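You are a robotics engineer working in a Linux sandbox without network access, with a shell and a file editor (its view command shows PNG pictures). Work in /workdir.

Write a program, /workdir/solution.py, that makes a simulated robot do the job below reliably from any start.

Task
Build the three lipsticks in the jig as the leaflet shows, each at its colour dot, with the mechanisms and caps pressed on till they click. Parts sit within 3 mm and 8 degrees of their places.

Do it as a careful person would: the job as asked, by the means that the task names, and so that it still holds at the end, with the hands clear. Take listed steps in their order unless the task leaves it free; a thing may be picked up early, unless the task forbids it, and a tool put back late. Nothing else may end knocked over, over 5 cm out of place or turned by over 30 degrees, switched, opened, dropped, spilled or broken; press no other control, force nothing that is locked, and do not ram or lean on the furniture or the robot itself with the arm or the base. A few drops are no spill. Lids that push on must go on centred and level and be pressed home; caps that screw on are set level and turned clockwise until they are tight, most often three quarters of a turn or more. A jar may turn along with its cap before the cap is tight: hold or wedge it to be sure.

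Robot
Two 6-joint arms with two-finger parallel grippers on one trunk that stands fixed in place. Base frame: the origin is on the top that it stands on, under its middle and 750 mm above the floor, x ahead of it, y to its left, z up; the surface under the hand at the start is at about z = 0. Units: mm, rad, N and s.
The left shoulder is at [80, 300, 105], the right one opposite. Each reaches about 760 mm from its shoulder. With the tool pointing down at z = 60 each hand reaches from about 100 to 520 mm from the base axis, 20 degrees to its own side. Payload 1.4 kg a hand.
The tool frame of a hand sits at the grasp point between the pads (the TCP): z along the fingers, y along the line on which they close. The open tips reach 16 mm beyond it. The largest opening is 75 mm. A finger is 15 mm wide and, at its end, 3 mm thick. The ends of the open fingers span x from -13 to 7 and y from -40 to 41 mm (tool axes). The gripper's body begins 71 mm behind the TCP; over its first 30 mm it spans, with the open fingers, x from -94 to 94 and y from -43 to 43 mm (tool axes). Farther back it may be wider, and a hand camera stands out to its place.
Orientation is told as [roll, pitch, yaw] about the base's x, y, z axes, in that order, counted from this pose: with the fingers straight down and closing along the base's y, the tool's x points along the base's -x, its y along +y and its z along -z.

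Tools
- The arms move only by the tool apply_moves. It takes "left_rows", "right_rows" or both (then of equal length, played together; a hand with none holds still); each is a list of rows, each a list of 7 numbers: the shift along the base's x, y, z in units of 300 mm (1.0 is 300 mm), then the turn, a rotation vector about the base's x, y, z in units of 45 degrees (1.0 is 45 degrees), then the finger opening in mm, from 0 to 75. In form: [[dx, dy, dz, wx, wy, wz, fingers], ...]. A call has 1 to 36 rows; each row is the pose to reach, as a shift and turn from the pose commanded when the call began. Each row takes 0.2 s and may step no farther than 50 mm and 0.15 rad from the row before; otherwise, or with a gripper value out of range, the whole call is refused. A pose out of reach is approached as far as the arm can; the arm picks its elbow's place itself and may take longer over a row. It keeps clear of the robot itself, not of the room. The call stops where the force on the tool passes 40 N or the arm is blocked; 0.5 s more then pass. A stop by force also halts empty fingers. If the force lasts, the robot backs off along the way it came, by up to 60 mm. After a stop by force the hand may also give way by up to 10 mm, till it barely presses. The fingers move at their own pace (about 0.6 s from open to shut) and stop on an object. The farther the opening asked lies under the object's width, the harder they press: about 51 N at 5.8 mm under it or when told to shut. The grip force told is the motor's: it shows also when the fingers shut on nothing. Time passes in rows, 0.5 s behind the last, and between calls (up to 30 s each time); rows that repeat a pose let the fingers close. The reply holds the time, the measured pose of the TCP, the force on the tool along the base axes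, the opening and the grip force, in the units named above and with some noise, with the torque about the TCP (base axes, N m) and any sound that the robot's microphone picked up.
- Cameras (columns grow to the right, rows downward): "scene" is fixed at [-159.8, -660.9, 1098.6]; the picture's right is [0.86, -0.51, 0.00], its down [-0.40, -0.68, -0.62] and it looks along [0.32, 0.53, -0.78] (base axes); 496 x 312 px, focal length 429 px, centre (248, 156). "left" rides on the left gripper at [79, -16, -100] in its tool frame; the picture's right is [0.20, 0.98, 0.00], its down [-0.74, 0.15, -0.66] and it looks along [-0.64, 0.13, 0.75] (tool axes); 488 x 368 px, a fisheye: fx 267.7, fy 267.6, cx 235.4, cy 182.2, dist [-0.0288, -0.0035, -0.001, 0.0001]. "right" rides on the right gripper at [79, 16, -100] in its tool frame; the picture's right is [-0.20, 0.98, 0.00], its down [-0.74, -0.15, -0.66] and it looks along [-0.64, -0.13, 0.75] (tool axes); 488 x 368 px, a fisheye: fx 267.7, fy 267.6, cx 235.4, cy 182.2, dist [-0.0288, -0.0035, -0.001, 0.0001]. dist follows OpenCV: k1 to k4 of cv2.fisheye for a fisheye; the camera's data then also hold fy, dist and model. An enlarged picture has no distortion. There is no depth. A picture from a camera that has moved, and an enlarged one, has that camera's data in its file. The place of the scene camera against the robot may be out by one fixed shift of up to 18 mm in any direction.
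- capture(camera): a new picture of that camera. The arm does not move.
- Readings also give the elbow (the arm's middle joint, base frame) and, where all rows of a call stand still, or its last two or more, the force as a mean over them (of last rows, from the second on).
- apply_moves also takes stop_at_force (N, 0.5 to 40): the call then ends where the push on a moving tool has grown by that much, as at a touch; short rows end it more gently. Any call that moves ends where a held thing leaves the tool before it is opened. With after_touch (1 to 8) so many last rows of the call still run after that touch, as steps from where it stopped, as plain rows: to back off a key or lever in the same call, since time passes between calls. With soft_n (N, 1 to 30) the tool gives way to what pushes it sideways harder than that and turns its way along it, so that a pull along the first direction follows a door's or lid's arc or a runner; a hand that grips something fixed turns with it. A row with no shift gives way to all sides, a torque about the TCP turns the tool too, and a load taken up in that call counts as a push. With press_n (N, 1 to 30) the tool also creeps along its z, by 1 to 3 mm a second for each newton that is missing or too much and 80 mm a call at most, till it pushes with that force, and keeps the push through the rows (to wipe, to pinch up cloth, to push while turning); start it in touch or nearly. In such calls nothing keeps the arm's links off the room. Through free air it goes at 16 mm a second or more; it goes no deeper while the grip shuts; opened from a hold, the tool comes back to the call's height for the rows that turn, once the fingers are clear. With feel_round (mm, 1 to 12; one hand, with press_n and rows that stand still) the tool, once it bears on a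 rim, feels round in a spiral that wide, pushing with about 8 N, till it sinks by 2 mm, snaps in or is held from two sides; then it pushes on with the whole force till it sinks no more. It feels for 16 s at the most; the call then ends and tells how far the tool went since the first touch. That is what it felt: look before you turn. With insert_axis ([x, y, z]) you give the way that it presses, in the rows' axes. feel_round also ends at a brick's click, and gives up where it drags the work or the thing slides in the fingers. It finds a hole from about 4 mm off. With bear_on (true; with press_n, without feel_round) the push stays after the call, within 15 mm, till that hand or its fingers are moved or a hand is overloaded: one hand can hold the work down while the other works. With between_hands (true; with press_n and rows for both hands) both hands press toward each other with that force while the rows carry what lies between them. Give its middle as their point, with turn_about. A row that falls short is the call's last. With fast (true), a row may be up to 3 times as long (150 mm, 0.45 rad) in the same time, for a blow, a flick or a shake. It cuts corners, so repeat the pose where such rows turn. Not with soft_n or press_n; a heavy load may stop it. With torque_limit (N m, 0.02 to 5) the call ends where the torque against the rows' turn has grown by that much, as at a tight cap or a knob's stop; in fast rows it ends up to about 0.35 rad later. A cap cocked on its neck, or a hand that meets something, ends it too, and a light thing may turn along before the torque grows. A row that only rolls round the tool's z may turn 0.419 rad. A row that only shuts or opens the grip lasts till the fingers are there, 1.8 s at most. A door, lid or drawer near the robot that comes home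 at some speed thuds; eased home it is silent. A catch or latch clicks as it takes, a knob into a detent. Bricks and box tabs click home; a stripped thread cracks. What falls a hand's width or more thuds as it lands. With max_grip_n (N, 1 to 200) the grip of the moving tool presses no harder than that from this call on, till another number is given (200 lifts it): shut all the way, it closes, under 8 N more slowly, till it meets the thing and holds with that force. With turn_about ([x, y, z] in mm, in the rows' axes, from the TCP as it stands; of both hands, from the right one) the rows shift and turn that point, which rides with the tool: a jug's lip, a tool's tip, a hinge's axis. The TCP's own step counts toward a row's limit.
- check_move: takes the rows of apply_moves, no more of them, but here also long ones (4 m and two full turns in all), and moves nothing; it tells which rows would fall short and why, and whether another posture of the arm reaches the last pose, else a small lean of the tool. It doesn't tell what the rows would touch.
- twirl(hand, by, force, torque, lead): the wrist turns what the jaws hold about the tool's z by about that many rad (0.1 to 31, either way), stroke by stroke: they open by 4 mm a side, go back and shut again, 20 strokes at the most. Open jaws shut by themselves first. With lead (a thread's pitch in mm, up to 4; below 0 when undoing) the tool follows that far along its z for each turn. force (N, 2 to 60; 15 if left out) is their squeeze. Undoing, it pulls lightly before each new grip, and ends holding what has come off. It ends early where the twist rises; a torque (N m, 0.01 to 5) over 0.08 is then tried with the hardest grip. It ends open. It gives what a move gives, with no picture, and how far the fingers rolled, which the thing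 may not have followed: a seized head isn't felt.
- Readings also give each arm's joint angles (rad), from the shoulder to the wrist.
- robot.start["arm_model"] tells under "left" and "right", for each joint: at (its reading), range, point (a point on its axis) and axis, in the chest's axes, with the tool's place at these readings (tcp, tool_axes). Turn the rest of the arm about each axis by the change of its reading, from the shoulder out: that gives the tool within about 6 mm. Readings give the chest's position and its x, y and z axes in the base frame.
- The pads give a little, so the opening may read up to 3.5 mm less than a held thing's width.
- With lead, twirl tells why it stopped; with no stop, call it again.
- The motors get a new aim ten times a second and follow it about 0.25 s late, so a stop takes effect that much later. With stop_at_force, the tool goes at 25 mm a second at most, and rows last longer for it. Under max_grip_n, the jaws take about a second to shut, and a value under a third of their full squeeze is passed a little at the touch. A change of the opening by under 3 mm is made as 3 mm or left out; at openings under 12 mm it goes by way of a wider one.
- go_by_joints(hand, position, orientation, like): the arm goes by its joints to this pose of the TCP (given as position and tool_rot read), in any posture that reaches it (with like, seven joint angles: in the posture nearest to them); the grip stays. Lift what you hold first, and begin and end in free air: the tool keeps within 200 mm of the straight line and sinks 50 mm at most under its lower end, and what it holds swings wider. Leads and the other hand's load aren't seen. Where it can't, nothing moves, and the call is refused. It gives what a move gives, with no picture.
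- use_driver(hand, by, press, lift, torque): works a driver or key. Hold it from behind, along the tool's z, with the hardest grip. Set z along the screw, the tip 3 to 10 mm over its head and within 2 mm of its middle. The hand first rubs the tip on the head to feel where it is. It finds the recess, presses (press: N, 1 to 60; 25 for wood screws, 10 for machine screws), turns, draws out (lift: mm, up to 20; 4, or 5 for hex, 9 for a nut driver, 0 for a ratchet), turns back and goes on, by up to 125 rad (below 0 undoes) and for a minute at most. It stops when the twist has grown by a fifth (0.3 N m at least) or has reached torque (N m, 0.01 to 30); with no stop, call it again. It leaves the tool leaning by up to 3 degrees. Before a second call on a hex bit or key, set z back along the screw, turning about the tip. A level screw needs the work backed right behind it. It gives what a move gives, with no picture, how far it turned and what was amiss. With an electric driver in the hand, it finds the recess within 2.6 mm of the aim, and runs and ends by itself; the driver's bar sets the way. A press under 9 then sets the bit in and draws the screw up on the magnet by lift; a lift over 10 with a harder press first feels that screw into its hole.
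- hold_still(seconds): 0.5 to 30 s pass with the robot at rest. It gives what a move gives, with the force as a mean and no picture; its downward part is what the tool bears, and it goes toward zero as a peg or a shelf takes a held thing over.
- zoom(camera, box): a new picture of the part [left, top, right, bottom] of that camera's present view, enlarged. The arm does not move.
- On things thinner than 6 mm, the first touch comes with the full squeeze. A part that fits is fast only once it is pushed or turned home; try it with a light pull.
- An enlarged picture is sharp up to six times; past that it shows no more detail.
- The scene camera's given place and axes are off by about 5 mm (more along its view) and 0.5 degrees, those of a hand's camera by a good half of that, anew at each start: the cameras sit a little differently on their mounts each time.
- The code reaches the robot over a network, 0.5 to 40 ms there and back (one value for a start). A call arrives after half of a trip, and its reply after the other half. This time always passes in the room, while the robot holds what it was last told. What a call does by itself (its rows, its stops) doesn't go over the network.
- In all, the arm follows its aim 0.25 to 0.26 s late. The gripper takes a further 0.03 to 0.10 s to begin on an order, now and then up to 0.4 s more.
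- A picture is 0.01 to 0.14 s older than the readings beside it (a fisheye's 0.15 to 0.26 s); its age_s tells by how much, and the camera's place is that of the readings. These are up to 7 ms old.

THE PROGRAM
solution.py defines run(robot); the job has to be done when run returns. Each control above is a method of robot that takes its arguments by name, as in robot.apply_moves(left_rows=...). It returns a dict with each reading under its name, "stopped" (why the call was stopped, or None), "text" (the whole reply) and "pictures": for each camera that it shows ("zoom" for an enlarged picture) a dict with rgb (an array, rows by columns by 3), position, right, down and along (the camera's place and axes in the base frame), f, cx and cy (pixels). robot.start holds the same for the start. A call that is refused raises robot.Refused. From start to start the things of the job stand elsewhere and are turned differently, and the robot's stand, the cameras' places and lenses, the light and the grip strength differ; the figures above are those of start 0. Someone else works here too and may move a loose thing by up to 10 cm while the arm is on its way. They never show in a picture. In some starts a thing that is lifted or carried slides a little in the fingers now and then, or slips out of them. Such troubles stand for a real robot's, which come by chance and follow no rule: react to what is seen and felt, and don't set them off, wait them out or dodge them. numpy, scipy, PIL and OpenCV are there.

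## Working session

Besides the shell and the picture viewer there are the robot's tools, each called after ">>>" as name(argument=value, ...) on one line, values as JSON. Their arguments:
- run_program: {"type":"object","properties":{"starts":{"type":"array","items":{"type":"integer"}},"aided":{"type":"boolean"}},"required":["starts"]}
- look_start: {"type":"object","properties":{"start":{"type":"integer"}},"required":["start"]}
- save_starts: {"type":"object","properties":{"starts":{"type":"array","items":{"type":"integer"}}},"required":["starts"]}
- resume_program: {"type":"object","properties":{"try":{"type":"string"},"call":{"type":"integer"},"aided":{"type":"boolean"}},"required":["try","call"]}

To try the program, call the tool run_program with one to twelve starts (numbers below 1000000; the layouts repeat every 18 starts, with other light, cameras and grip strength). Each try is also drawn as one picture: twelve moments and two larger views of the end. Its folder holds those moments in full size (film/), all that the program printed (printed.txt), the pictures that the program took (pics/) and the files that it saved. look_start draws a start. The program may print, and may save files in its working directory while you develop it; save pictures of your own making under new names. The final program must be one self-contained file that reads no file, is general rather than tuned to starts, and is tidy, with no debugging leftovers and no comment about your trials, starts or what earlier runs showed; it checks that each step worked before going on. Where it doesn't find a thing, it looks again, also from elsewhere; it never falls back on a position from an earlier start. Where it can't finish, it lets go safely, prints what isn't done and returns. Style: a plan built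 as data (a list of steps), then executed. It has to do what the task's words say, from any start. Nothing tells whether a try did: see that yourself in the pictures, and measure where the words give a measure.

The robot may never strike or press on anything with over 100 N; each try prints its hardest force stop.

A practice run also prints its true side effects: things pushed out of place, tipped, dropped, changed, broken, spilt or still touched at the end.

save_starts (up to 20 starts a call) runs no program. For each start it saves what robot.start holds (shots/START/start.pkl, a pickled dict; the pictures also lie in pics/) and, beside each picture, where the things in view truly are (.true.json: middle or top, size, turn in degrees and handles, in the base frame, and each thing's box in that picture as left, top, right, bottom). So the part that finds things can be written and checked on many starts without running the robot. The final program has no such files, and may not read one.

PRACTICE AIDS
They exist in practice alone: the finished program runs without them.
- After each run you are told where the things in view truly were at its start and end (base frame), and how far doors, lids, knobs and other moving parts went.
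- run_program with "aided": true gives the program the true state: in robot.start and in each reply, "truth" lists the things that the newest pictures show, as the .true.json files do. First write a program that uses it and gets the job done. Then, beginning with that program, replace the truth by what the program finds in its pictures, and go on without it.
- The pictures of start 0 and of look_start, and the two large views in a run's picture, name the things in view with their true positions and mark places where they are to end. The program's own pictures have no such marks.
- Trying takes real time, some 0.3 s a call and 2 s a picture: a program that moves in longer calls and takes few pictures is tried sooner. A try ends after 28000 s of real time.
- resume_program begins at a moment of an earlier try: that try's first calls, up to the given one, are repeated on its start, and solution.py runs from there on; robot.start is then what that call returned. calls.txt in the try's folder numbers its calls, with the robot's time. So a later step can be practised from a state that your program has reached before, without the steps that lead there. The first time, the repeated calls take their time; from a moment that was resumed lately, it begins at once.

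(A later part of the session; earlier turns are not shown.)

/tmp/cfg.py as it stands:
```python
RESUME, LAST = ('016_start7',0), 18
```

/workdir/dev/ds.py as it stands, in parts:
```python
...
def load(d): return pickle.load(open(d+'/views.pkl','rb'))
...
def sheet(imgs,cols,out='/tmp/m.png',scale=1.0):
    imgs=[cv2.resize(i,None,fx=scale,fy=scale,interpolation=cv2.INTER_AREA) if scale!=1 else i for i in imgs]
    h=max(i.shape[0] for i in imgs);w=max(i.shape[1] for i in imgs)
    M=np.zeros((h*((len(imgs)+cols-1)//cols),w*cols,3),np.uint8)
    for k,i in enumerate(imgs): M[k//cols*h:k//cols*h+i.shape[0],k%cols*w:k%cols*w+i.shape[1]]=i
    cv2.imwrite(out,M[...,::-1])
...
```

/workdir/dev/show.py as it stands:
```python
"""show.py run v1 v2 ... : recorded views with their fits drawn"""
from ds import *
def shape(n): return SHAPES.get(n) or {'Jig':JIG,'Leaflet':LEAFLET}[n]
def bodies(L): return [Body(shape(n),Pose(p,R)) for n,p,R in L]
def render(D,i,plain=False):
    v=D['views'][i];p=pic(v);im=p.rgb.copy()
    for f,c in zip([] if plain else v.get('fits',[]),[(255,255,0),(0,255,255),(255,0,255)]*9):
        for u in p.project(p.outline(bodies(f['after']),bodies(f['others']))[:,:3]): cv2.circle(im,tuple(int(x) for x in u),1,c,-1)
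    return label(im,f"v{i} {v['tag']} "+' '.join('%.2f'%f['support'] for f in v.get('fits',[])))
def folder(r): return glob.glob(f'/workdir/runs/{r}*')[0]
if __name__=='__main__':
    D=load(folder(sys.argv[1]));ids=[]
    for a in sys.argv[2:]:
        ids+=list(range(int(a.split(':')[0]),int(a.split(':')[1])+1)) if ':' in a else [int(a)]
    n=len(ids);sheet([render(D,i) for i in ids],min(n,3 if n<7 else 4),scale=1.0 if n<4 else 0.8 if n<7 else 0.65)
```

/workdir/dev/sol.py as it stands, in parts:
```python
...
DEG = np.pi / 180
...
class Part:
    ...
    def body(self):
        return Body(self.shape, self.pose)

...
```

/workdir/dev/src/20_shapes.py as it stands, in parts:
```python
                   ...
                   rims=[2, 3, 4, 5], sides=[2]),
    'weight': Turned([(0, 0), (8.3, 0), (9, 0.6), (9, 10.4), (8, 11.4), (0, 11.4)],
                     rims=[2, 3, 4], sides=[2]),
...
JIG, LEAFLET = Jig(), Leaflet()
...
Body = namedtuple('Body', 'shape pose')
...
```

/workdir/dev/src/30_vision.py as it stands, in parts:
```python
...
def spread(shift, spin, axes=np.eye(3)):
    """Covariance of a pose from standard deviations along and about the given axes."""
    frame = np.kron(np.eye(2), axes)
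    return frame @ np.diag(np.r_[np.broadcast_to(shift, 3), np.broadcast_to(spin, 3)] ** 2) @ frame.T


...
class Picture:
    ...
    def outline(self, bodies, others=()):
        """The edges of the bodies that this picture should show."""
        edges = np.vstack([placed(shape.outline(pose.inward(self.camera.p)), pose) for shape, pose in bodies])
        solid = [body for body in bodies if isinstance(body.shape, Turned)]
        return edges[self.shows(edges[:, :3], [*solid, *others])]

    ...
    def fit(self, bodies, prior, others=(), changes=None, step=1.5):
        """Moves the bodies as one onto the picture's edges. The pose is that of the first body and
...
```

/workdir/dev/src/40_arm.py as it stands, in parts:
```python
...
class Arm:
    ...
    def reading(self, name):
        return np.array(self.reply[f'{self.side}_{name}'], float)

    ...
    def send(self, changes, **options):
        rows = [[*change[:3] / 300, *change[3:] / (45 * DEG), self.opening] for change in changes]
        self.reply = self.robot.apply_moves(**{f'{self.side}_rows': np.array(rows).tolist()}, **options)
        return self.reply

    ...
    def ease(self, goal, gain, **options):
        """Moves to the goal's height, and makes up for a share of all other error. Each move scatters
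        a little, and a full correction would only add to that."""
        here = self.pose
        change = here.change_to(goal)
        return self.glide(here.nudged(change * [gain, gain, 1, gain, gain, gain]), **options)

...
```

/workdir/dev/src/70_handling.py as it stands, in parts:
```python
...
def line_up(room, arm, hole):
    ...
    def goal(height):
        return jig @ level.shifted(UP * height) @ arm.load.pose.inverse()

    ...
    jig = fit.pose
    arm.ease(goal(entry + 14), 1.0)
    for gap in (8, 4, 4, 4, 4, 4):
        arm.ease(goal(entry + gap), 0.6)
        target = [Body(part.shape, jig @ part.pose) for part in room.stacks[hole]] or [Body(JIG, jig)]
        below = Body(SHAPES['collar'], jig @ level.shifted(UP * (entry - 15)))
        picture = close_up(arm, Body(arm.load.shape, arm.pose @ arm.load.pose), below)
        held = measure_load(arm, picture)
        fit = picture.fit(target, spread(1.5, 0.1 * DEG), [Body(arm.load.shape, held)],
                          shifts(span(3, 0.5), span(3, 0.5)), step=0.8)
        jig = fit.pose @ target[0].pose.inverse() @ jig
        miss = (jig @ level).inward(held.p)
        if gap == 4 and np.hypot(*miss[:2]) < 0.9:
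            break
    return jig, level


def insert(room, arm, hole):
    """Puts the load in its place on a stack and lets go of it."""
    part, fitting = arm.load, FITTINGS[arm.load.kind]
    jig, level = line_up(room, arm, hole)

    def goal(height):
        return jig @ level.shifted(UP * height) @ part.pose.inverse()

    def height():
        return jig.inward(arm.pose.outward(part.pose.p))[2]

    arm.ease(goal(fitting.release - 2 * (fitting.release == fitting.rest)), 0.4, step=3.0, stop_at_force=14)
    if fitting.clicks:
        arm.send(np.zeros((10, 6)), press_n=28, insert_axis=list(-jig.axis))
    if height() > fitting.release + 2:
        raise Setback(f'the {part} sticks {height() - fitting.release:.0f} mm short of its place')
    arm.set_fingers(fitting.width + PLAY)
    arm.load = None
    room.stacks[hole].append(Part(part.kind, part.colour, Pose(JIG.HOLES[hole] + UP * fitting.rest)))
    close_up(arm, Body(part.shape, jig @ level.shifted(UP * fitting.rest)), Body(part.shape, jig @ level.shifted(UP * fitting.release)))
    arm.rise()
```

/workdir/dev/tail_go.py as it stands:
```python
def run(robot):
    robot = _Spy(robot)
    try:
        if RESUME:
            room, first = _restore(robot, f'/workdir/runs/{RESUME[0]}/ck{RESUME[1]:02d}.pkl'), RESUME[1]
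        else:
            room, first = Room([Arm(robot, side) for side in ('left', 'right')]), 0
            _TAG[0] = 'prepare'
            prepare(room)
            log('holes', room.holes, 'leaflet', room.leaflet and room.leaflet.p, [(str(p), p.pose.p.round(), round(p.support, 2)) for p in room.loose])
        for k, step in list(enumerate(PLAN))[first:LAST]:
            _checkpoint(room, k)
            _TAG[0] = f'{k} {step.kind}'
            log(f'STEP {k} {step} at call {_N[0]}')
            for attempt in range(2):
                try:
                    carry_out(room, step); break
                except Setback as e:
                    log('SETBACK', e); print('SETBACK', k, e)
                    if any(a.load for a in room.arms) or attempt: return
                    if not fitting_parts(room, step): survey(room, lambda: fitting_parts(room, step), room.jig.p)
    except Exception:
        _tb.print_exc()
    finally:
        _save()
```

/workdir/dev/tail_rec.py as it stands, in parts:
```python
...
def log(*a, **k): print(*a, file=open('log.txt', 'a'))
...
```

```bash
cd /workdir && cut -c1-170 runs/019_start7/log.txt | grep -v "ask.*w 75" | head -130; cd dev; python show.py 019 5 6 7 8 9 10 11 12
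```

```text
STEP 0 Step(kind='base', colour='red', dot='red') at call 70
  #72 l x3 ask [ -2.17   2.   -53.11] got [ -1.39   2.09 -53.58] F [ 0.  -0.4  1.4] w 42.0   
    v0 pick base sup 0.76 n 236 px/mm 2.8 moved [0.49 0.79 0.09] [0.46 0.08 0.  ] sd [0.16 0.09 0.26]
  #74 l x5 ask [ -0.03   0.71 -31.03] got [  1.43   0.17 -30.24] F [ 0.2 -0.8  0.2] w 42.0 {'stop_at_force': 15}  
    v1 pick base sup 0.84 n 236 px/mm 9.2 moved [-0.38 -0.46  0.73] [ 0.01  0.02 -0.  ] sd [0.07 0.03 0.09]
  #76 l x3 ask [ -1.68   0.09 -19.58] got [ -0.63   0.78 -19.56] F [-0.2  0.2 -0.3] w 42.0 {'stop_at_force': 15}  
    v2 pick base sup 0.80 n 236 px/mm 9.1 moved [ 0.14 -0.27  0.29] [ 0.03  0.08 -0.  ] sd [0.08 0.03 0.08]
  #78 l x3 ask [0. 0. 0.] got [-0.2  0.1 -0.2] F [ 0.1 -0.1  0.1] w 22.8   
  #79 l x2 ask [ 0.31 -0.01 15.11] got [ 0.45  0.73 13.01] F [-1.1 -0.7  0.4] w 22.8   
    v3 measure_load base sup 0.80 n 189 px/mm 9.0 moved [ 1.12  0.22 -0.27] [ 0.22 -0.61 -0.  ] sd [0.06 0.04 0.07]
    v4 measure_load base sup 0.78 n 188 px/mm 9.1 moved [-0.   -0.02 -0.01] [-0.04  0.04 -0.  ] sd [0.06 0.04 0.07]
    v5 line_up Jig sup 0.92 n 292 px/mm 1.9 moved [-0.27 -1.12  0.35] [0.1  0.16 0.23] sd [0.07 0.08 0.14]
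  #86 l x2 ask [  0.41  -1.63 -12.71] got [  0.5   -1.56 -12.73] F [0.3 0.1 1.3] w 22.8   
  #87 l x2 ask [-0.03 -0.04 -6.02] got [ 0.67 -0.17 -4.99] F [ 0.5 -0.6  0.2] w 22.8   
    v6 measure_load base sup 0.77 n 188 px/mm 7.4 moved [-0.05  0.02  0.11] [-0.09 -0.02  0.  ] sd [0.06 0.04 0.07]
    v6 line_up Jig sup 0.91 n 49 px/mm 6.2 moved [-0.02  0.04  0.46] [-0.05  0.07  0.01] sd [0.09 0.04 0.16]
  #89 l x2 ask [-0.39  0.08 -4.73] got [-0.5   0.83 -6.28] F [-0.7 -0.2  0. ] w 22.8   
    v7 measure_load base sup 0.77 n 188 px/mm 7.9 moved [-0.   -0.04 -0.07] [0.01 0.03 0.  ] sd [0.06 0.05 0.07]
    v7 line_up Jig sup 0.89 n 48 px/mm 6.7 moved [-0.06 -0.04 -0.2 ] [-0.01  0.05 -0.02] sd [0.1  0.04 0.14]
  #91 l x7 ask [ -0.33  -0.31 -16.65] got [  0.85  -1.66 -14.83] F [ 0.2 -0.3  1.5] w 22.8 {'stop_at_force': 14}  
  #92 l x3 ask [0. 0. 0.] got [-0.4  -0.2  -0.11] F [ 0.2 -1.1 -0.5] w 41.7   
STEP 1 Step(kind='base', colour='black', dot='black') at call 94
  #96 l x3 ask [ -1.88   1.44 -54.91] got [ -1.28   0.93 -55.47] F [ 0.3 -0.1 -1.4] w 41.7   
    v9 pick base sup 0.08 n 236 px/mm 2.7 moved [-6.56 -8.49 -1.39] [ 0.36 -0.36  0.  ] sd [0.56 0.33 0.87]
SETBACK the black base is not where it was seen
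  #98 l x3 ask [ 0.81  0.09 53.07] got [-0.83  0.93 49.72] F [-1.2 -0.1 -0.8] w 41.7   
  #99 l x4 ask [11.64 49.66  3.51] got [12.39 51.15  4.38] F [ 0.   0.  -0.1] w 41.7   
  #100 l x3 ask [ -1.72  -0.13 -53.7 ] got [ -0.73   0.43 -53.12] F [0.2 1.1 0.2] w 41.7   
    v10 pick base sup 0.75 n 237 px/mm 2.8 moved [ 0.83  5.85 -0.86] [ 0.78 -0.05  0.  ] sd [0.18 0.08 0.27]
  #102 l x5 ask [  0.08   5.23 -32.7 ] got [  1.53   5.89 -32.47] F [ 0.3 -0.1  1. ] w 41.7 {'stop_at_force': 15}  
    v11 pick base sup 0.76 n 236 px/mm 9.2 moved [-0.49  0.01  1.25] [ 0.09  0.   -0.  ] sd [0.09 0.03 0.09]
  #104 l x3 ask [ -1.76  -0.54 -18.43] got [ -2.34   0.37 -18.65] F [ 2.1 -0.1  1.1] w 41.7 {'stop_at_force': 15}  
  #105 l x2 ask [ 0.67 -0.65  0.28] got [ 0.11 -0.62 -0.1 ] F [0.1 0.2 0.1] w 41.7 {'stop_at_force': 15}  
    v12 pick base sup 0.77 n 236 px/mm 9.0 moved [ 0.76 -0.78  0.04] [ 0.38 -0.48  0.  ] sd [0.08 0.03 0.08]
  #107 l x3 ask [0. 0. 0.] got [ 0.4  -0.11  0.01] F [ 0.1  0.5 -0.9] w 22.8   
  #108 l x2 ask [ 0.32 -0.01 15.11] got [-0.54  0.22 12.7 ] F [ 0.  -0.5 -0.1] w 22.5   
    v13 measure_load base sup 0.72 n 186 px/mm 9.1 moved [-0.05 -0.17  0.26] [-0.76 -0.37  0.  ] sd [0.07 0.03 0.07]
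    v14 measure_load base sup 0.72 n 185 px/mm 9.1 moved [-0.    0.04  0.03] [ 0.03 -0.05 -0.  ] sd [0.06 0.05 0.07]
    v15 line_up Jig sup 0.84 n 522 px/mm 2.2 moved [-0.26 -1.23  0.59] [0.11 0.01 0.27] sd [0.06 0.03 0.11]
  #115 l x2 ask [ -0.93  -1.48 -10.71] got [-0.89 -0.95 -9.06] F [ 0.  -0.6 -0.3] w 22.5   
  #116 l x2 ask [-0.06 -0.33 -7.64] got [-0.6  -0.47 -6.43] F [-1.4  1.1  0.2] w 22.5   
    v16 measure_load base sup 0.67 n 185 px/mm 7.5 moved [ 0.02 -0.05 -0.07] [-0.03  0.02 -0.  ] sd [0.06 0.05 0.08]
    v16 line_up Jig sup 0.89 n 61 px/mm 7.1 moved [-0.43  0.02 -0.34] [-0.03  0.13 -0.06] sd [0.04 0.05 0.09]
  #118 l x2 ask [ 0.11  0.01 -5.49] got [ 0.3  -0.56 -6.19] F [-0.1 -0.5  0.5] w 22.5   
    v17 measure_load base sup 0.68 n 185 px/mm 7.7 moved [-0.08  0.09  0.18] [-0.04  0.02 -0.  ] sd [0.06 0.05 0.08]
    v17 line_up Jig sup 0.90 n 57 px/mm 7.6 moved [-0.08  0.15  0.66] [ 0.01  0.08 -0.04] sd [0.05 0.05 0.11]
  #120 l x7 ask [ -0.26   0.18 -16.86] got [  0.65   0.3  -15.25] F [-0.3  0.5  2. ] w 22.5 {'stop_at_force': 14}  
  #121 l x3 ask [0. 0. 0.] got [-0.3  -0.21 -0.21] F [ 0.2 -0.2  0.9] w 41.7   
STEP 2 Step(kind='base', colour='teal', dot='teal') at call 123
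  #125 l x3 ask [ -3.11   0.81 -54.91] got [ -2.06   2.82 -51.54] F [ 0.4 -0.1  1.1] w 41.7   
  #126 l x2 ask [-0.23 -1.46 -3.42] got [-0.8  -1.96 -4.42] F [-0.2  0.5  0.5] w 41.7   
    v19 pick base sup 0.79 n 236 px/mm 2.8 moved [ 0.88  1.08 -0.05] [0.28 0.05 0.  ] sd [0.13 0.13 0.26]
  #128 l x5 ask [  0.93   0.96 -31.09] got [  1.79   0.32 -33.07] F [1.  0.1 0.5] w 41.7 {'stop_at_force': 15}  
    v20 pick base sup 0.86 n 236 px/mm 9.2 moved [-0.33 -0.51  1.62] [-0.12 -0.07  0.  ] sd [0.06 0.05 0.08]
  #130 l x3 ask [ -0.95   0.1  -15.85] got [ -0.79   0.2  -16.74] F [ 0.8 -0.3 -0.9] w 41.7 {'stop_at_force': 15}  
    v21 pick base sup 0.83 n 236 px/mm 9.1 moved [-0.02 -0.26 -0.1 ] [-0.15 -0.1   0.  ] sd [0.06 0.05 0.07]
  #132 l x3 ask [0. 0. 0.] got [-0.   -0.2   0.31] F [0.5 0.2 0.5] w 22.5   
  #133 l x2 ask [ 0.32 -0.02 15.1 ] got [-1.55  0.24 12.78] F [ 0.   0.3 -0.5] w 22.5   
    v22 measure_load base sup 0.81 n 186 px/mm 9.0 moved [ 0.63  0.37 -0.73] [-0.27 -0.76  0.01] sd [0.05 0.05 0.07]
  #138 l x2 ask [-0.62 -0.5  -3.83] got [-0.52 -0.55 -4.87] F [0.2 0.  0.7] w 22.5   
    v23 measure_load base sup 0.79 n 187 px/mm 9.1 moved [-0.03 -0.02  0.03] [-0.05  0.04  0.  ] sd [0.05 0.05 0.07]
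    v24 line_up Jig sup 0.79 n 421 px/mm 2.8 moved [-0.22 -0.73  0.09] [ 0.01 -0.59  0.4 ] sd [0.08 0.04 0.18]
  #141 l x2 ask [ -0.64  -0.96 -10.03] got [  1.14  -0.68 -11.45] F [-0.6 -0.3  1. ] w 22.5   
  #142 l x2 ask [-1.02 -0.16 -4.53] got [-1.64 -0.36 -4.83] F [ 1.1 -0.5 -0.5] w 22.5   
    v25 measure_load base sup 0.74 n 187 px/mm 7.5 moved [-0.01 -0.1  -0.13] [-0.06  0.09 -0.  ] sd [0.05 0.05 0.07]
    v25 line_up Jig sup 0.83 n 60 px/mm 9.2 moved [-1.06 -0.96  0.24] [0.04 0.17 0.12] sd [0.08 0.06 0.15]
  #144 l x2 ask [-0.51 -0.48 -3.37] got [-0.36 -0.47 -3.39] F [ 1.8 -1.5  1.1] w 22.5   
    v26 measure_load base sup 0.76 n 187 px/mm 7.7 moved [-0.02  0.09  0.17] [-0.01 -0.03 -0.  ] sd [0.05 0.05 0.07]
    v26 line_up Jig sup 0.86 n 60 px/mm 9.6 moved [0.13 0.47 0.09] [0.1  0.15 0.03] sd [0.08 0.06 0.16]
  #146 l x8 ask [ -0.29  -0.15 -18.19] got [  0.03  -0.94 -15.88] F [ 1.1 -1.5  1.2] w 22.5 {'stop_at_force': 14}  
  #147 l x3 ask [0. 0. 0.] got [-0.06  1.13 -2.57] F [-0.1 -0.8  1.4] w 41.7   
STEP 3 Step(kind='weight', colour='', dot='red') at call 149
  #153 r x3 ask [  3.52   0.19 -51.16] got [  5.49  -0.22 -51.43] F [ 0.2  0.7 -0.2] w 36.0   
    v28 pick weight sup 0.78 n 130 px/mm 2.6 moved [-2.53  1.74 -0.42] [ 0.58  0.04 -0.  ] sd [0.33 0.13 0.44]
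  #155 r x6 ask [ -4.66   2.12 -49.78] got [ -4.98   1.43 -47.24] F [-0.2  0.4 -0.3] w 36.0 {'stop_at_force': 15}  
    v29 pick weight sup 0.88 n 126 px/mm 11.9 moved [-0.08  0.54  0.26] [ 0.11 -0.21  0.  ] sd [0.13 0.06 0.12]
  #157 r x3 ask [  0.62   1.08 -13.09] got [  1.86   2.16 -12.99] F [-0.7 -0.1  0.6] w 36.0 {'stop_at_force': 15}  
  #158 r x2 ask [-0.77 -0.79  0.  ] got [-0.69 -0.7  -0.79] F [-0.5  0.4  0.5] w 36.0 {'stop_at_force': 15}  
    v30 pick weight sup 0.83 n 122 px/mm 12.6 moved [-0.07 -0.27  0.22] [-0.07 -0.18 -0.  ] sd [0.15 0.06 0.11]
  #160 r x3 ask [0. 0. 0.] got [ 0.2 -0.6 -0.1] F [0.8 0.2 0.7] w 16.5   
  #161 r x2 ask [ 0.16 -0.04 15.08] got [-1.94 -0.18 12.3 ] F [-0.1 -1.1 -0.5] w 16.5   
    v31 measure_load weight sup 0.79 n 72 px/mm 12.2 moved [ 3.41  1.26 -2.37] [ 0.59 -2.04  0.01] sd [0.17 0.07 0.14]
  #165 r x3 ask [ -1.21   3.84 -55.75] got [  1.24   4.76 -62.34] F [ 0.7  1.9 -0.2] w 16.5   
  #166 r x2 ask [-1.33 -1.41  6.25] got [-1.3  -1.71  8.12] F [1.1 1.  0. ] w 16.5   
    v32 measure_load weight sup 0.77 n 70 px/mm 12.2 moved [ 0.06  0.1  -0.1 ] [ 0.03 -0.05 -0.  ] sd [0.1  0.14 0.14]
    v33 line_up Jig sup 0.67 n 666 px/mm 2.8 moved [-0.42  0.6  -0.82] [ 0.26 -0.19  0.02] sd [0.1  0.07 0.2 ]
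  #169 r x2 ask [ -1.48   0.29 -13.28] got [ -1.49  -0.1  -11.73] F [-0.3  0.5  0.3] w 16.5   
  #170 r x2 ask [ 0.01  0.22 -7.58] got [ 0.05  1.41 -5.33] F [-0.6  0.   0.4] w 16.5   
    v34 measure_load weight sup 0.78 n 70 px/mm 9.2 moved [-0.36 -0.35  0.45] [0.01 0.26 0.  ] sd [0.1  0.13 0.13]
    v34 line_up base sup 0.67 n 179 px/mm 7.9 moved [-0.41  0.05  0.02] [-0.06  0.04 -0.  ] sd [0.08 0.1  0.12]
  #172 r x2 ask [-0.07 -0.35 -6.7 ] got [-1.41 -1.13 -8.59] F [ 0.1 -0.9 -1.1] w 16.5   
    v35 measure_load weight sup 0.78 n 70 px/mm 10.5 moved [ 0.17  0.02 -0.2 ] [-0.29 -0.16  0.  ] sd [0.11 0.13 0.14]
    v35 line_up base sup 0.66 n 122 px/mm 9.3 moved [0.45 0.04 0.37] [-0.05 -0.08 -0.  ] sd [0.09 0.13 0.18]
  #174 r x2 ask [1.02 0.16 2.45] got [1.08 0.71 1.49] F [-0.3  1.2 -0.2] w 16.5   
    v36 measure_load weight sup 0.77 n 70 px/mm 10.2 moved [-0.08  0.04  0.12] [ 0.19 -0.   -0.  ] sd [0.1  0.13 0.13]
    v36 line_up base sup 0.69 n 137 px/mm 9.0 moved [-0.14 -0.48  0.39] [-0.02  0.01 -0.  ] sd [0.08 0.11 0.15]
  #176 r x4 ask [ 0.15 -0.24 -6.26] got [-0.06  0.04 -3.8 ] F [0.1 0.4 0.8] w 16.5 {'stop_at_force': 14}  
SETBACK the weight sticks 2 mm short of its place
```

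View /tmp/m.png

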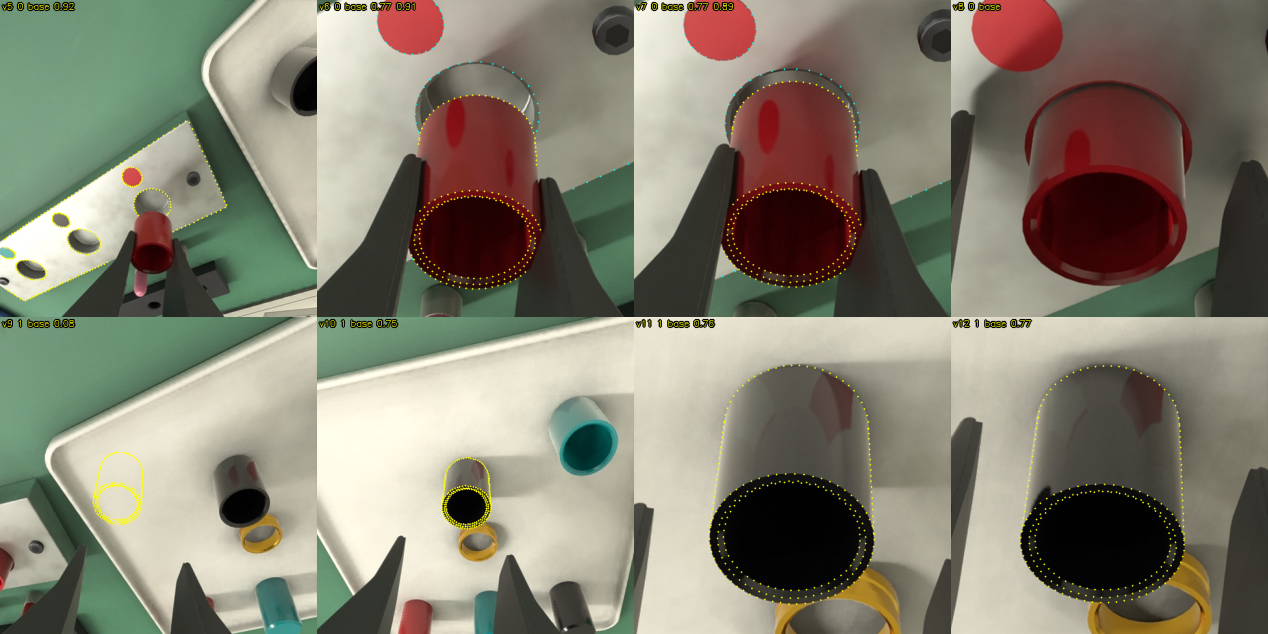

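```bash
cd /workdir/dev; python - <<'E'
from show import *
D=load(folder('019'))
sheet([render(D,30),render(D,31),render(D,36),render(D,30,1),render(D,31,1),render(D,36,1)],3,scale=0.9)
E
```

```text
(no output)
```

View /tmp/m.png

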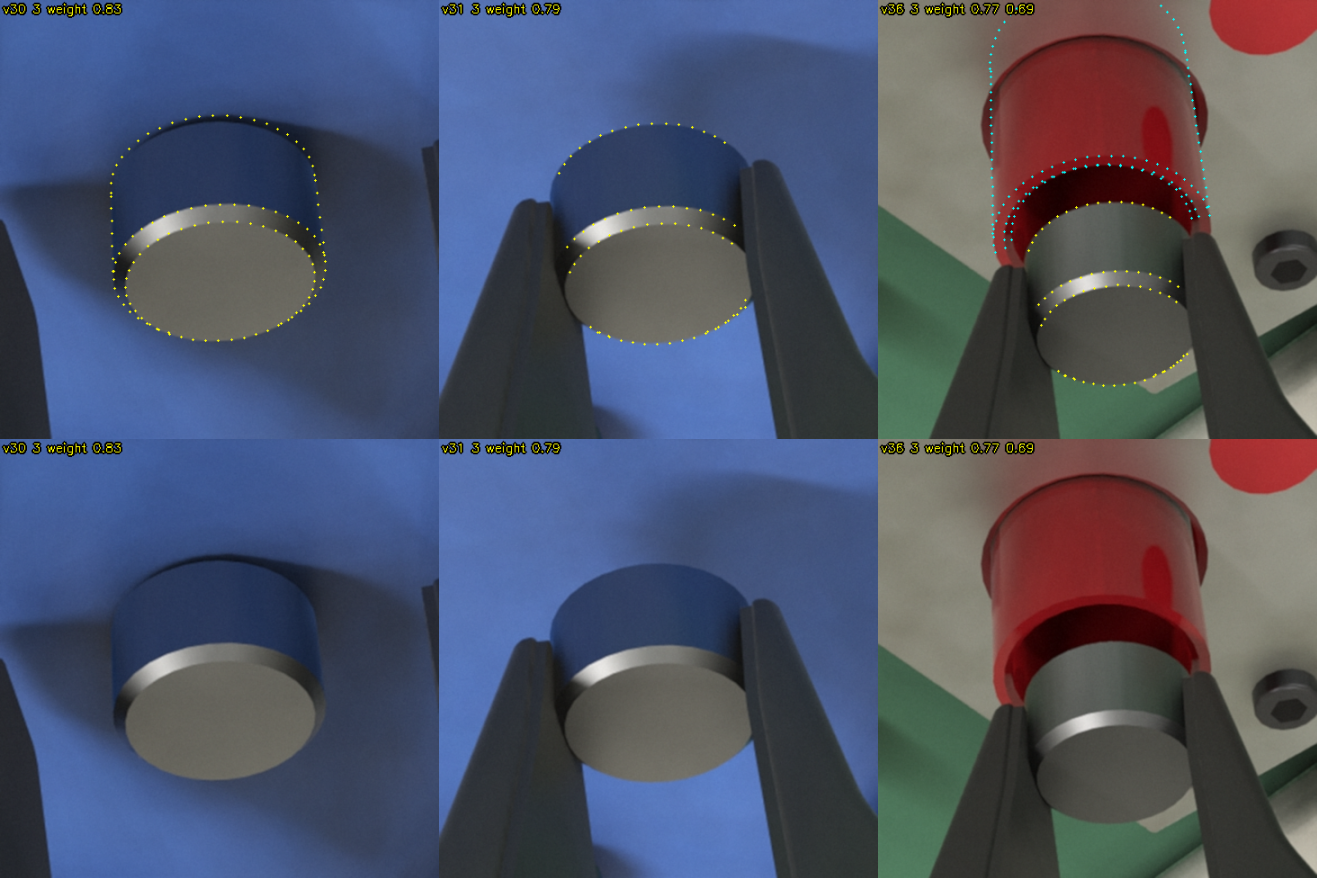

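```bash
cd /workdir && python - <<'E'
def sub(f,a,b,n=1):
    s=open(f).read(); assert s.count(a)>=1,(f,a); open(f,'w').write(s.replace(a,b,n))
sub('dev/src/20_shapes.py',"(8.3, 0), (9, 0.6), (9, 10.4), (8, 11.4), (0, 11.4)","(8, 0), (9, 1), (9, 10.4), (8, 11.4), (0, 11.4)")
sub('dev/src/30_vision.py',"isinstance(body.shape, Turned)","isinstance(body.shape, (Turned, Jig))")
f='dev/src/70_handling.py'
sub(f,"        fit = picture.fit(target, spread(1.5, 0.1 * DEG), [Body(arm.load.shape, held)],","        fit = picture.fit(target, spread(1.5, 0.1 * DEG), [Body(arm.load.shape, held), Body(JIG, jig)],")
sub(f,'''    arm.ease(goal(fitting.release - 2 * (fitting.release == fitting.rest)), 0.4, step=3.0, stop_at_force=14)
''','''    for _ in range(5):
        stopped = arm.ease(goal(fitting.release - 1.5 * (fitting.release == fitting.rest)), 0.4, step=3.0, stop_at_force=14)
        if stopped or height() < fitting.release + 0.8 or arm.reading('wrist_force')[2] > 6:
            break
''')
sub(f,'''    if fitting.clicks:
        arm.send(np.zeros((10, 6)), press_n=28, insert_axis=list(-jig.axis))
''','''    log('   height', height() - fitting.release)
    if fitting.clicks:
        arm.send(np.zeros((10, 6)), press_n=28, insert_axis=list(-jig.axis))
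        log('   height', height() - fitting.release)
''')
E
grep -n STEP runs/019_start7/log.txt; echo "RESUME, LAST = ('019_start7',3), 18" > /tmp/cfg.py; python dev/mk.py dev/tail_rec.py /tmp/cfg.py dev/tail_go.py; sed -n '1p;79,82p' runs/019_start7/calls.txt; tail -1 runs/019_start7/calls.txt
```

```text
1:STEP 0 Step(kind='base', colour='red', dot='red') at call 70
22:STEP 1 Step(kind='base', colour='black', dot='black') at call 94
49:STEP 2 Step(kind='base', colour='teal', dot='teal') at call 123
72:STEP 3 Step(kind='weight', colour='', dot='red') at call 149
1326 lines
1 0.9 s apply_moves
79 155.2 s apply_moves
80 155.2 s zoom
81 156.9 s apply_moves
82 159.0 s apply_moves
176 254.8 s apply_moves
```

>>> resume_program(try="019_start7", call=149, aided=true)

```text
start 7: the program ran to its end; ended at 690 s after 448 calls; force stops 1, the hardest at 69 N; side effects: none; picture: runs/020_start7/film.png
truly, at the start (base frame, mm): red lipstick base middle [249.0, 255.0, 19.0], turned -81.0 degrees; steel weight middle [255.0, -187.0, 10.0], turned -89.0 degrees; pink dummy bullet middle [340.0, 46.0, 20.0], turned 75.0 degrees; gold collar middle [309.0, 264.0, 9.0], turned -81.0 degrees; black lipstick base middle [258.0, 199.0, 19.0], turned -81.0 degrees; steel weight middle [256.0, -243.0, 10.0], turned -89.0 degrees; red dummy bullet middle [339.0, 88.0, 20.0], turned 145.0 degrees; gold collar middle [315.0, -186.0, 9.0], turned -89.0 degrees; teal lipstick base middle [240.0, 310.0, 19.0], turned -81.0 degrees; steel weight middle [257.0, -299.0, 10.0], turned -89.0 degrees; purple dummy bullet middle [90.0, -11.0, 20.0], turned -21.0 degrees; gold collar middle [317.0, -298.0, 9.0], turned -89.0 degrees; silver mechanism middle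 [375.0, -185.0, 31.0], turned -89.0 degrees; red lipstick cap middle [377.0, 218.0, 24.0], turned -81.0 degrees; silver mechanism middle [376.0, -241.0, 31.0], turned -89.0 degrees; black lipstick cap middle [359.0, 329.0, 24.0], turned -81.0 degrees
truly, at the end (base frame, mm): red lipstick base middle [279.0, 96.0, 23.0], turned -130.0 degrees; gold collar middle [279.0, 95.0, 45.0], turned -115.0 degrees; gold collar middle [279.0, -37.0, 45.0], turned -53.0 degrees; teal lipstick base middle [279.0, -36.0, 23.0], turned -172.0 degrees; silver mechanism middle [279.0, -36.0, 51.0], turned -56.0 degrees; red lipstick cap middle [279.0, 96.0, 69.0], turned -109.0 degrees; black lipstick cap middle [279.0, 30.0, 69.0], turned -136.0 degrees; teal lipstick cap middle [279.0, -36.0, 69.0], turned -132.0 degrees; blue nest middle [260.0, -396.0, 21.0], turned -90.0 degrees; bullet rack middle [390.0, 30.0, 7.0], turned -90.0 degrees; red nest middle [260.0, -508.0, 21.0], turned -90.0 degrees; brass thumb nut middle [322.0, -452.0, 17.0], turned -90.0 degrees; brass thumb nut middle [322.0, -394.0, 17.0], turned -90.0 degrees; wooden peg board middle [320.0, -452.0, 14.0], turned -90.0 degrees; bronze bush middle [322.0, -510.0, 24.0], turned -90.0 degrees; yellow die spring middle [384.0, -452.0, 39.0], turned -90.0 degrees
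```

```bash
cd /workdir && cat runs/020_start7/printed.txt | head; grep -E "STEP|height|SETBACK|press_n|stop_at_force': 14|force" runs/020_start7/log.txt | grep -v "stop_at_force': 15}  $" | cut -c1-300; grep -v -E "^(left|right|chest|clock|#)" runs/020_start7/texts.txt | sort | uniq -c
```

```text
STEP 3 Step(kind='weight', colour='', dot='red') at call 149
  #172 r x4 ask [-0.18  0.01 -8.95] got [-0.03  1.1  -7.12] F [ 0.3 -0.1  0.6] w 16.5 {'stop_at_force': 14}  
  #173 r x2 ask [-0.1  -0.53 -1.83] got [-0.37 -1.15 -3.37] F [ 1.2 -1.1  0.1] w 16.5 {'stop_at_force': 14}  
   height -1.5924663766997398
STEP 4 Step(kind='weight', colour='', dot='black') at call 176
  #197 r x4 ask [-0.07  0.1  -8.81] got [ 0.19 -0.6  -9.07] F [-0.4 -0.3 -0.1] w 16.2 {'stop_at_force': 14}  
   height -0.29422670788599525
STEP 5 Step(kind='weight', colour='', dot='teal') at call 200
  #221 r x3 ask [ 0.23 -0.15 -4.17] got [ 0.03 -0.23 -3.39] F [ 0.7  0.2 -0.1] w 16.2 {'stop_at_force': 14}  
   height 0.725921075847328
STEP 6 Step(kind='mechanism', colour='', dot='red') at call 224
  #248 r x8 ask [ -0.32   0.09 -19.05] got [ -0.55  -0.26 -16.03] F [1.1 1.4 2.2] w 15.6 {'stop_at_force': 14}  
  #249 r x3 ask [ 0.05 -0.06 -3.05] got [-0.11 -0.42 -0.31] F [0.  1.4 1.8] w 15.6 {'stop_at_force': 14}  
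  #250 r x2 ask [ 0.09  0.09 -2.75] got [-0.1  -0.01 -0.2 ] F [0.8 1.  5.5] w 15.6 {'stop_at_force': 14}  
  #251 r x2 ask [ 0.13  0.09 -2.54] got [ 0.2  -0.01 -0.09] F [-0.8 -0.4  2.6] w 15.6 {'stop_at_force': 14}  
  #252 r x2 ask [ 0.05  0.09 -2.45] got [ 0.2 -0.  -0.1] F [ 0.  -0.7  4.8] w 15.6 {'stop_at_force': 14}  
   height 0.8729526437471771
  #253 r x10 ask [0. 0. 0.] got [ 0.38  1.71 -4.53] F [-2.8 -4.2 20. ] w 15.6 {'press_n': 28, 'insert_axis': [np.float64(-9.910828174863842e-05), np.float64(-0.002910266832882166), np.float64(-0.9999957602532674)]}  heard: snap
   height -3.211227219314886
STEP 7 Step(kind='mechanism', colour='', dot='black') at call 256
  #279 r x8 ask [  0.     0.24 -19.58] got [ -0.54  -0.01 -16.7 ] F [0.9 0.3 0.5] w 15.3 {'stop_at_force': 14}  
  #280 r x2 ask [ 0.38  0.03 -2.88] got [ 0.3 -0.1 -0.3] F [0.8 1.2 3. ] w 15.3 {'stop_at_force': 14}  
  #281 r x2 ask [ 0.26  0.07 -2.58] got [-0.1  -0.11 -0.1 ] F [0.7 0.2 4.3] w 15.3 {'stop_at_force': 14}  
  #282 r x2 ask [ 0.3   0.11 -2.48] got [-0.2   0.3  -0.01] F [-0.3 -0.8  4.8] w 15.3 {'stop_at_force': 14}  
  #283 r x2 ask [ 0.38 -0.01 -2.47] got [ 0.4  -0.2  -0.19] F [-0.4  0.7  6.3] w 15.3 {'stop_at_force': 14}  
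   height 0.7559256027157932
  #284 r x10 ask [0. 0. 0.] got [-0.32 -0.44 -3.67] F [-0.9 -1.6 22. ] w 15.3 {'press_n': 28, 'insert_axis': [np.float64(0.0013436228163841454), np.float64(-0.0022087398445134266), np.float64(-0.9999966580674293)]}  heard: snap
   height -2.6599542556099616
STEP 8 Step(kind='mechanism', colour='', dot='teal') at call 287
  #320 r x8 ask [ -0.39   0.42 -19.5 ] got [ -0.84   1.04 -16.3 ] F [ 1.  -0.2  0.2] w 15.3 {'stop_at_force': 14}  
  #321 r x3 ask [ 0.1  -0.15 -3.18] got [ 0.5  -0.3  -0.29] F [ 0.3 -0.2  3.1] w 15.3 {'stop_at_force': 14}  
  #322 r x2 ask [-0.09 -0.04 -2.88] got [-0.3   0.19 -0.21] F [-0.9  0.2  3.9] w 15.3 {'stop_at_force': 14}  
  #323 r x2 ask [ 0.03 -0.12 -2.68] got [ 0.09 -0.41 -0.4 ] F [ 0.  -0.1  5.1] w 15.3 {'stop_at_force': 14}  
   height 0.7848037492360564
  #324 r x10 ask [0. 0. 0.] got [ 0.09 -0.48 -3.25] F [-2.  -3.2 24.5] w 15.3 {'press_n': 28, 'insert_axis': [np.float64(-0.0009617465803742588), np.float64(-0.006452911841567104), np.float64(-0.9999787172596668)]}  heard: snap
   height -2.2731249089594936
  #325 r x3 ask [0. 0. 0.] got [ -2.58  -3.49 -33.17] F [-0.2  0.3 -0.2] w 34.5  stopped in row 1 (right hand): the force on the tool passed its limit at 69 N (the readings are from after the stop); the commanded pose is now the measured one 
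STEP 9 Step(kind='bullet', colour='pink', dot='red') at call 327
  #350 l x9 ask [ -0.69  -0.29 -23.43] got [ -0.68   0.11 -22.4 ] F [-0.1 -0.2  1.2] w 10.2 {'stop_at_force': 14}  
  #351 l x2 ask [-0.1  -0.21 -1.02] got [-0.41  0.09 -0.06] F [-0.3  0.   2.5] w 10.2 {'stop_at_force': 14}  
  #352 l x2 ask [ 0.07 -0.25 -0.94] got [-0.1 -0.4 -0.1] F [-0.2  0.2  2.6] w 10.2 {'stop_at_force': 14}  
  #353 l x2 ask [ 0.11 -0.09 -0.84] got [ 0.  -0.2 -0.3] F [-0.5 -0.5  4. ] w 10.2 {'stop_at_force': 14}  
   height 0.6043298190121931
STEP 10 Step(kind='bullet', colour='red', dot='black') at call 356
  #378 l x9 ask [ -0.42  -0.07 -21.71] got [  0.07  -0.92 -19.58] F [-0.1  0.1 -0.1] w 10.2 {'stop_at_force': 14}  
  #379 l x2 ask [-0.17  0.47 -2.13] got [ 0.33  0.63 -2.19] F [-0.2 -0.3  0.1] w 10.2 {'stop_at_force': 14}  
   height -0.038420255610517984
STEP 11 Step(kind='bullet', colour='purple', dot='teal') at call 382
  #411 r x9 ask [ -0.12   0.25 -22.53] got [ -0.01   0.95 -11.94] F [0.7 0.9 0.5] w 10.2 {'stop_at_force': 14}  
  #412 r x5 ask [ -0.02  -0.26 -10.6 ] got [  1.04   0.58 -13.96] F [ 0.7 -0.2  3. ] w 10.2 {'stop_at_force': 14}  
   height -3.3061129121037993
STEP 12 Step(kind='collar', colour='', dot='red') at call 415
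  #437 l x17 ask [ -0.48  -0.24 -47.44] got [  0.76  -1.21 -45.03] F [ 0.5 -0.5 -0.4] w 22.5 {'stop_at_force': 14}  
  #438 l x2 ask [-0.11  0.44 -2.28] got [ 0.32  0.11 -1.18] F [-0.6  0.1  2. ] w 22.5 {'stop_at_force': 14}  
   height -0.3432662622514506
STEP 13 Step(kind='collar', colour='', dot='black') at call 441
  #467 r x17 ask [ -0.51   0.41 -47.06] got [ -0.11   0.25 -42.1 ] F [ 0.4 -0.3  0.1] w 22.8 {'stop_at_force': 14}  
  #468 r x3 ask [-0.06 -0.23 -4.95] got [ 0.05 -0.44 -4.09] F [-0.8 -0.6  1. ] w 22.8 {'stop_at_force': 14}  
   height -0.6720424414395687
STEP 14 Step(kind='collar', colour='', dot='teal') at call 471
  #501 r x18 ask [ -0.55   0.47 -48.18] got [ -0.45  -0.34 -45.63] F [-1.2 -2.1 -1. ] w 22.5 {'stop_at_force': 14}  
  #502 r x2 ask [ 0.09  0.17 -2.47] got [ 0.3   0.69 -0.61] F [-0.6 -0.4  0. ] w 22.5 {'stop_at_force': 14}  
   height 0.33504190105646003
STEP 15 Step(kind='cap', colour='red', dot='red') at call 505
  #528 l x15 ask [ -0.78  -0.27 -39.88] got [ -0.18  -0.62 -36.05] F [-0.4  0.8  2.3] w 22.8 {'stop_at_force': 14}  
  #529 l x3 ask [-0.19  0.16 -3.77] got [ 0.51  0.41 -0.29] F [-0.5  2.2  4.7] w 22.8 {'stop_at_force': 14}  
  #530 l x3 ask [-0.39  0.   -3.48] got [ 0.01  0.11 -0.59] F [0.2 0.1 6.9] w 22.8 {'stop_at_force': 14}  
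   height 1.460334378107028
  #531 l x10 ask [0. 0. 0.] got [-0.8   0.24 -2.32] F [-2.8  2.6 25.2] w 22.8 {'press_n': 28, 'insert_axis': [np.float64(-0.004747190233716217), np.float64(-0.004455097675094583), np.float64(-0.9999788079202452)]}  heard: snap
   height -0.6911562352210154
STEP 16 Step(kind='cap', colour='black', dot='black') at call 534
  #557 l x14 ask [ -0.22   0.1  -36.91] got [  1.29   0.5  -33.8 ] F [-0.8  0.6  1.1] w 22.8 {'stop_at_force': 14}  
  #558 l x3 ask [-0.25  0.19 -3.05] got [-0.51 -0.3  -0.18] F [-0.1 -0.7  4. ] w 22.8 {'stop_at_force': 14}  
  #559 l x2 ask [-0.05  0.31 -2.86] got [-0.01  0.11 -0.15] F [ 0.4 -0.2  4.9] w 22.8 {'stop_at_force': 14}  
  #560 l x2 ask [-0.05  0.27 -2.69] got [ 0.3   0.1  -0.11] F [-0.5 -0.8  5. ] w 22.8 {'stop_at_force': 14}  
  #561 l x2 ask [-0.17  0.23 -2.59] got [-0.1  -0.81 -0.32] F [-0.5  0.2  5.6] w 22.8 {'stop_at_force': 14}  
   height 0.8729569628373284
  #562 l x10 ask [0. 0. 0.] got [-0.59  0.96 -2.89] F [-1.3  3.2 24.1] w 22.8 {'press_n': 28, 'insert_axis': [np.float64(0.004404698321285447), np.float64(0.003644364819463093), np.float64(-0.9999836584853679)]}  heard: snap
   height -1.8851102379479947
STEP 17 Step(kind='cap', colour='teal', dot='teal') at call 565
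  #589 l x14 ask [ -0.86  -0.37 -36.48] got [ -0.66  -0.33 -33.55] F [ 0.  -0.6  2.2] w 22.5 {'stop_at_force': 14}  
  #590 l x2 ask [-0.14  0.13 -2.91] got [ 0.3  -0.29 -0.19] F [ 0.1 -1.6  5.1] w 22.5 {'stop_at_force': 14}  
  #591 l x2 ask [-0.26  0.25 -2.72] got [-0.3  -0.19 -0.49] F [-0.5  1.   5.2] w 22.5 {'stop_at_force': 14}  
  #592 l x2 ask [-0.13  0.33 -2.22] got [0.19 0.32 0.05] F [0.3 0.1 5.4] w 22.5 {'stop_at_force': 14}  
  #593 l x2 ask [-0.21  0.21 -2.25] got [ 0.42  0.2  -0.21] F [-0.4  0.6  4.2] w 22.5 {'stop_at_force': 14}  
   height 0.6854726497657033
  #594 l x10 ask [0. 0. 0.] got [-1.01  0.72 -3.47] F [-3.6  3.9 22.8] w 22.5 {'press_n': 28, 'insert_axis': [np.float64(0.006228238959567112), np.float64(0.006694321697736077), np.float64(-0.9999581966744765)]}  heard: snap
   height -2.542942916615594
      6 heard: snap
      1 stopped in row 1 (right hand): the force on the tool passed its limit at 69 N (the readings are from after the stop); the commanded pose is now the measured one
    178 stops so far: 1, the hardest at 69 N
```

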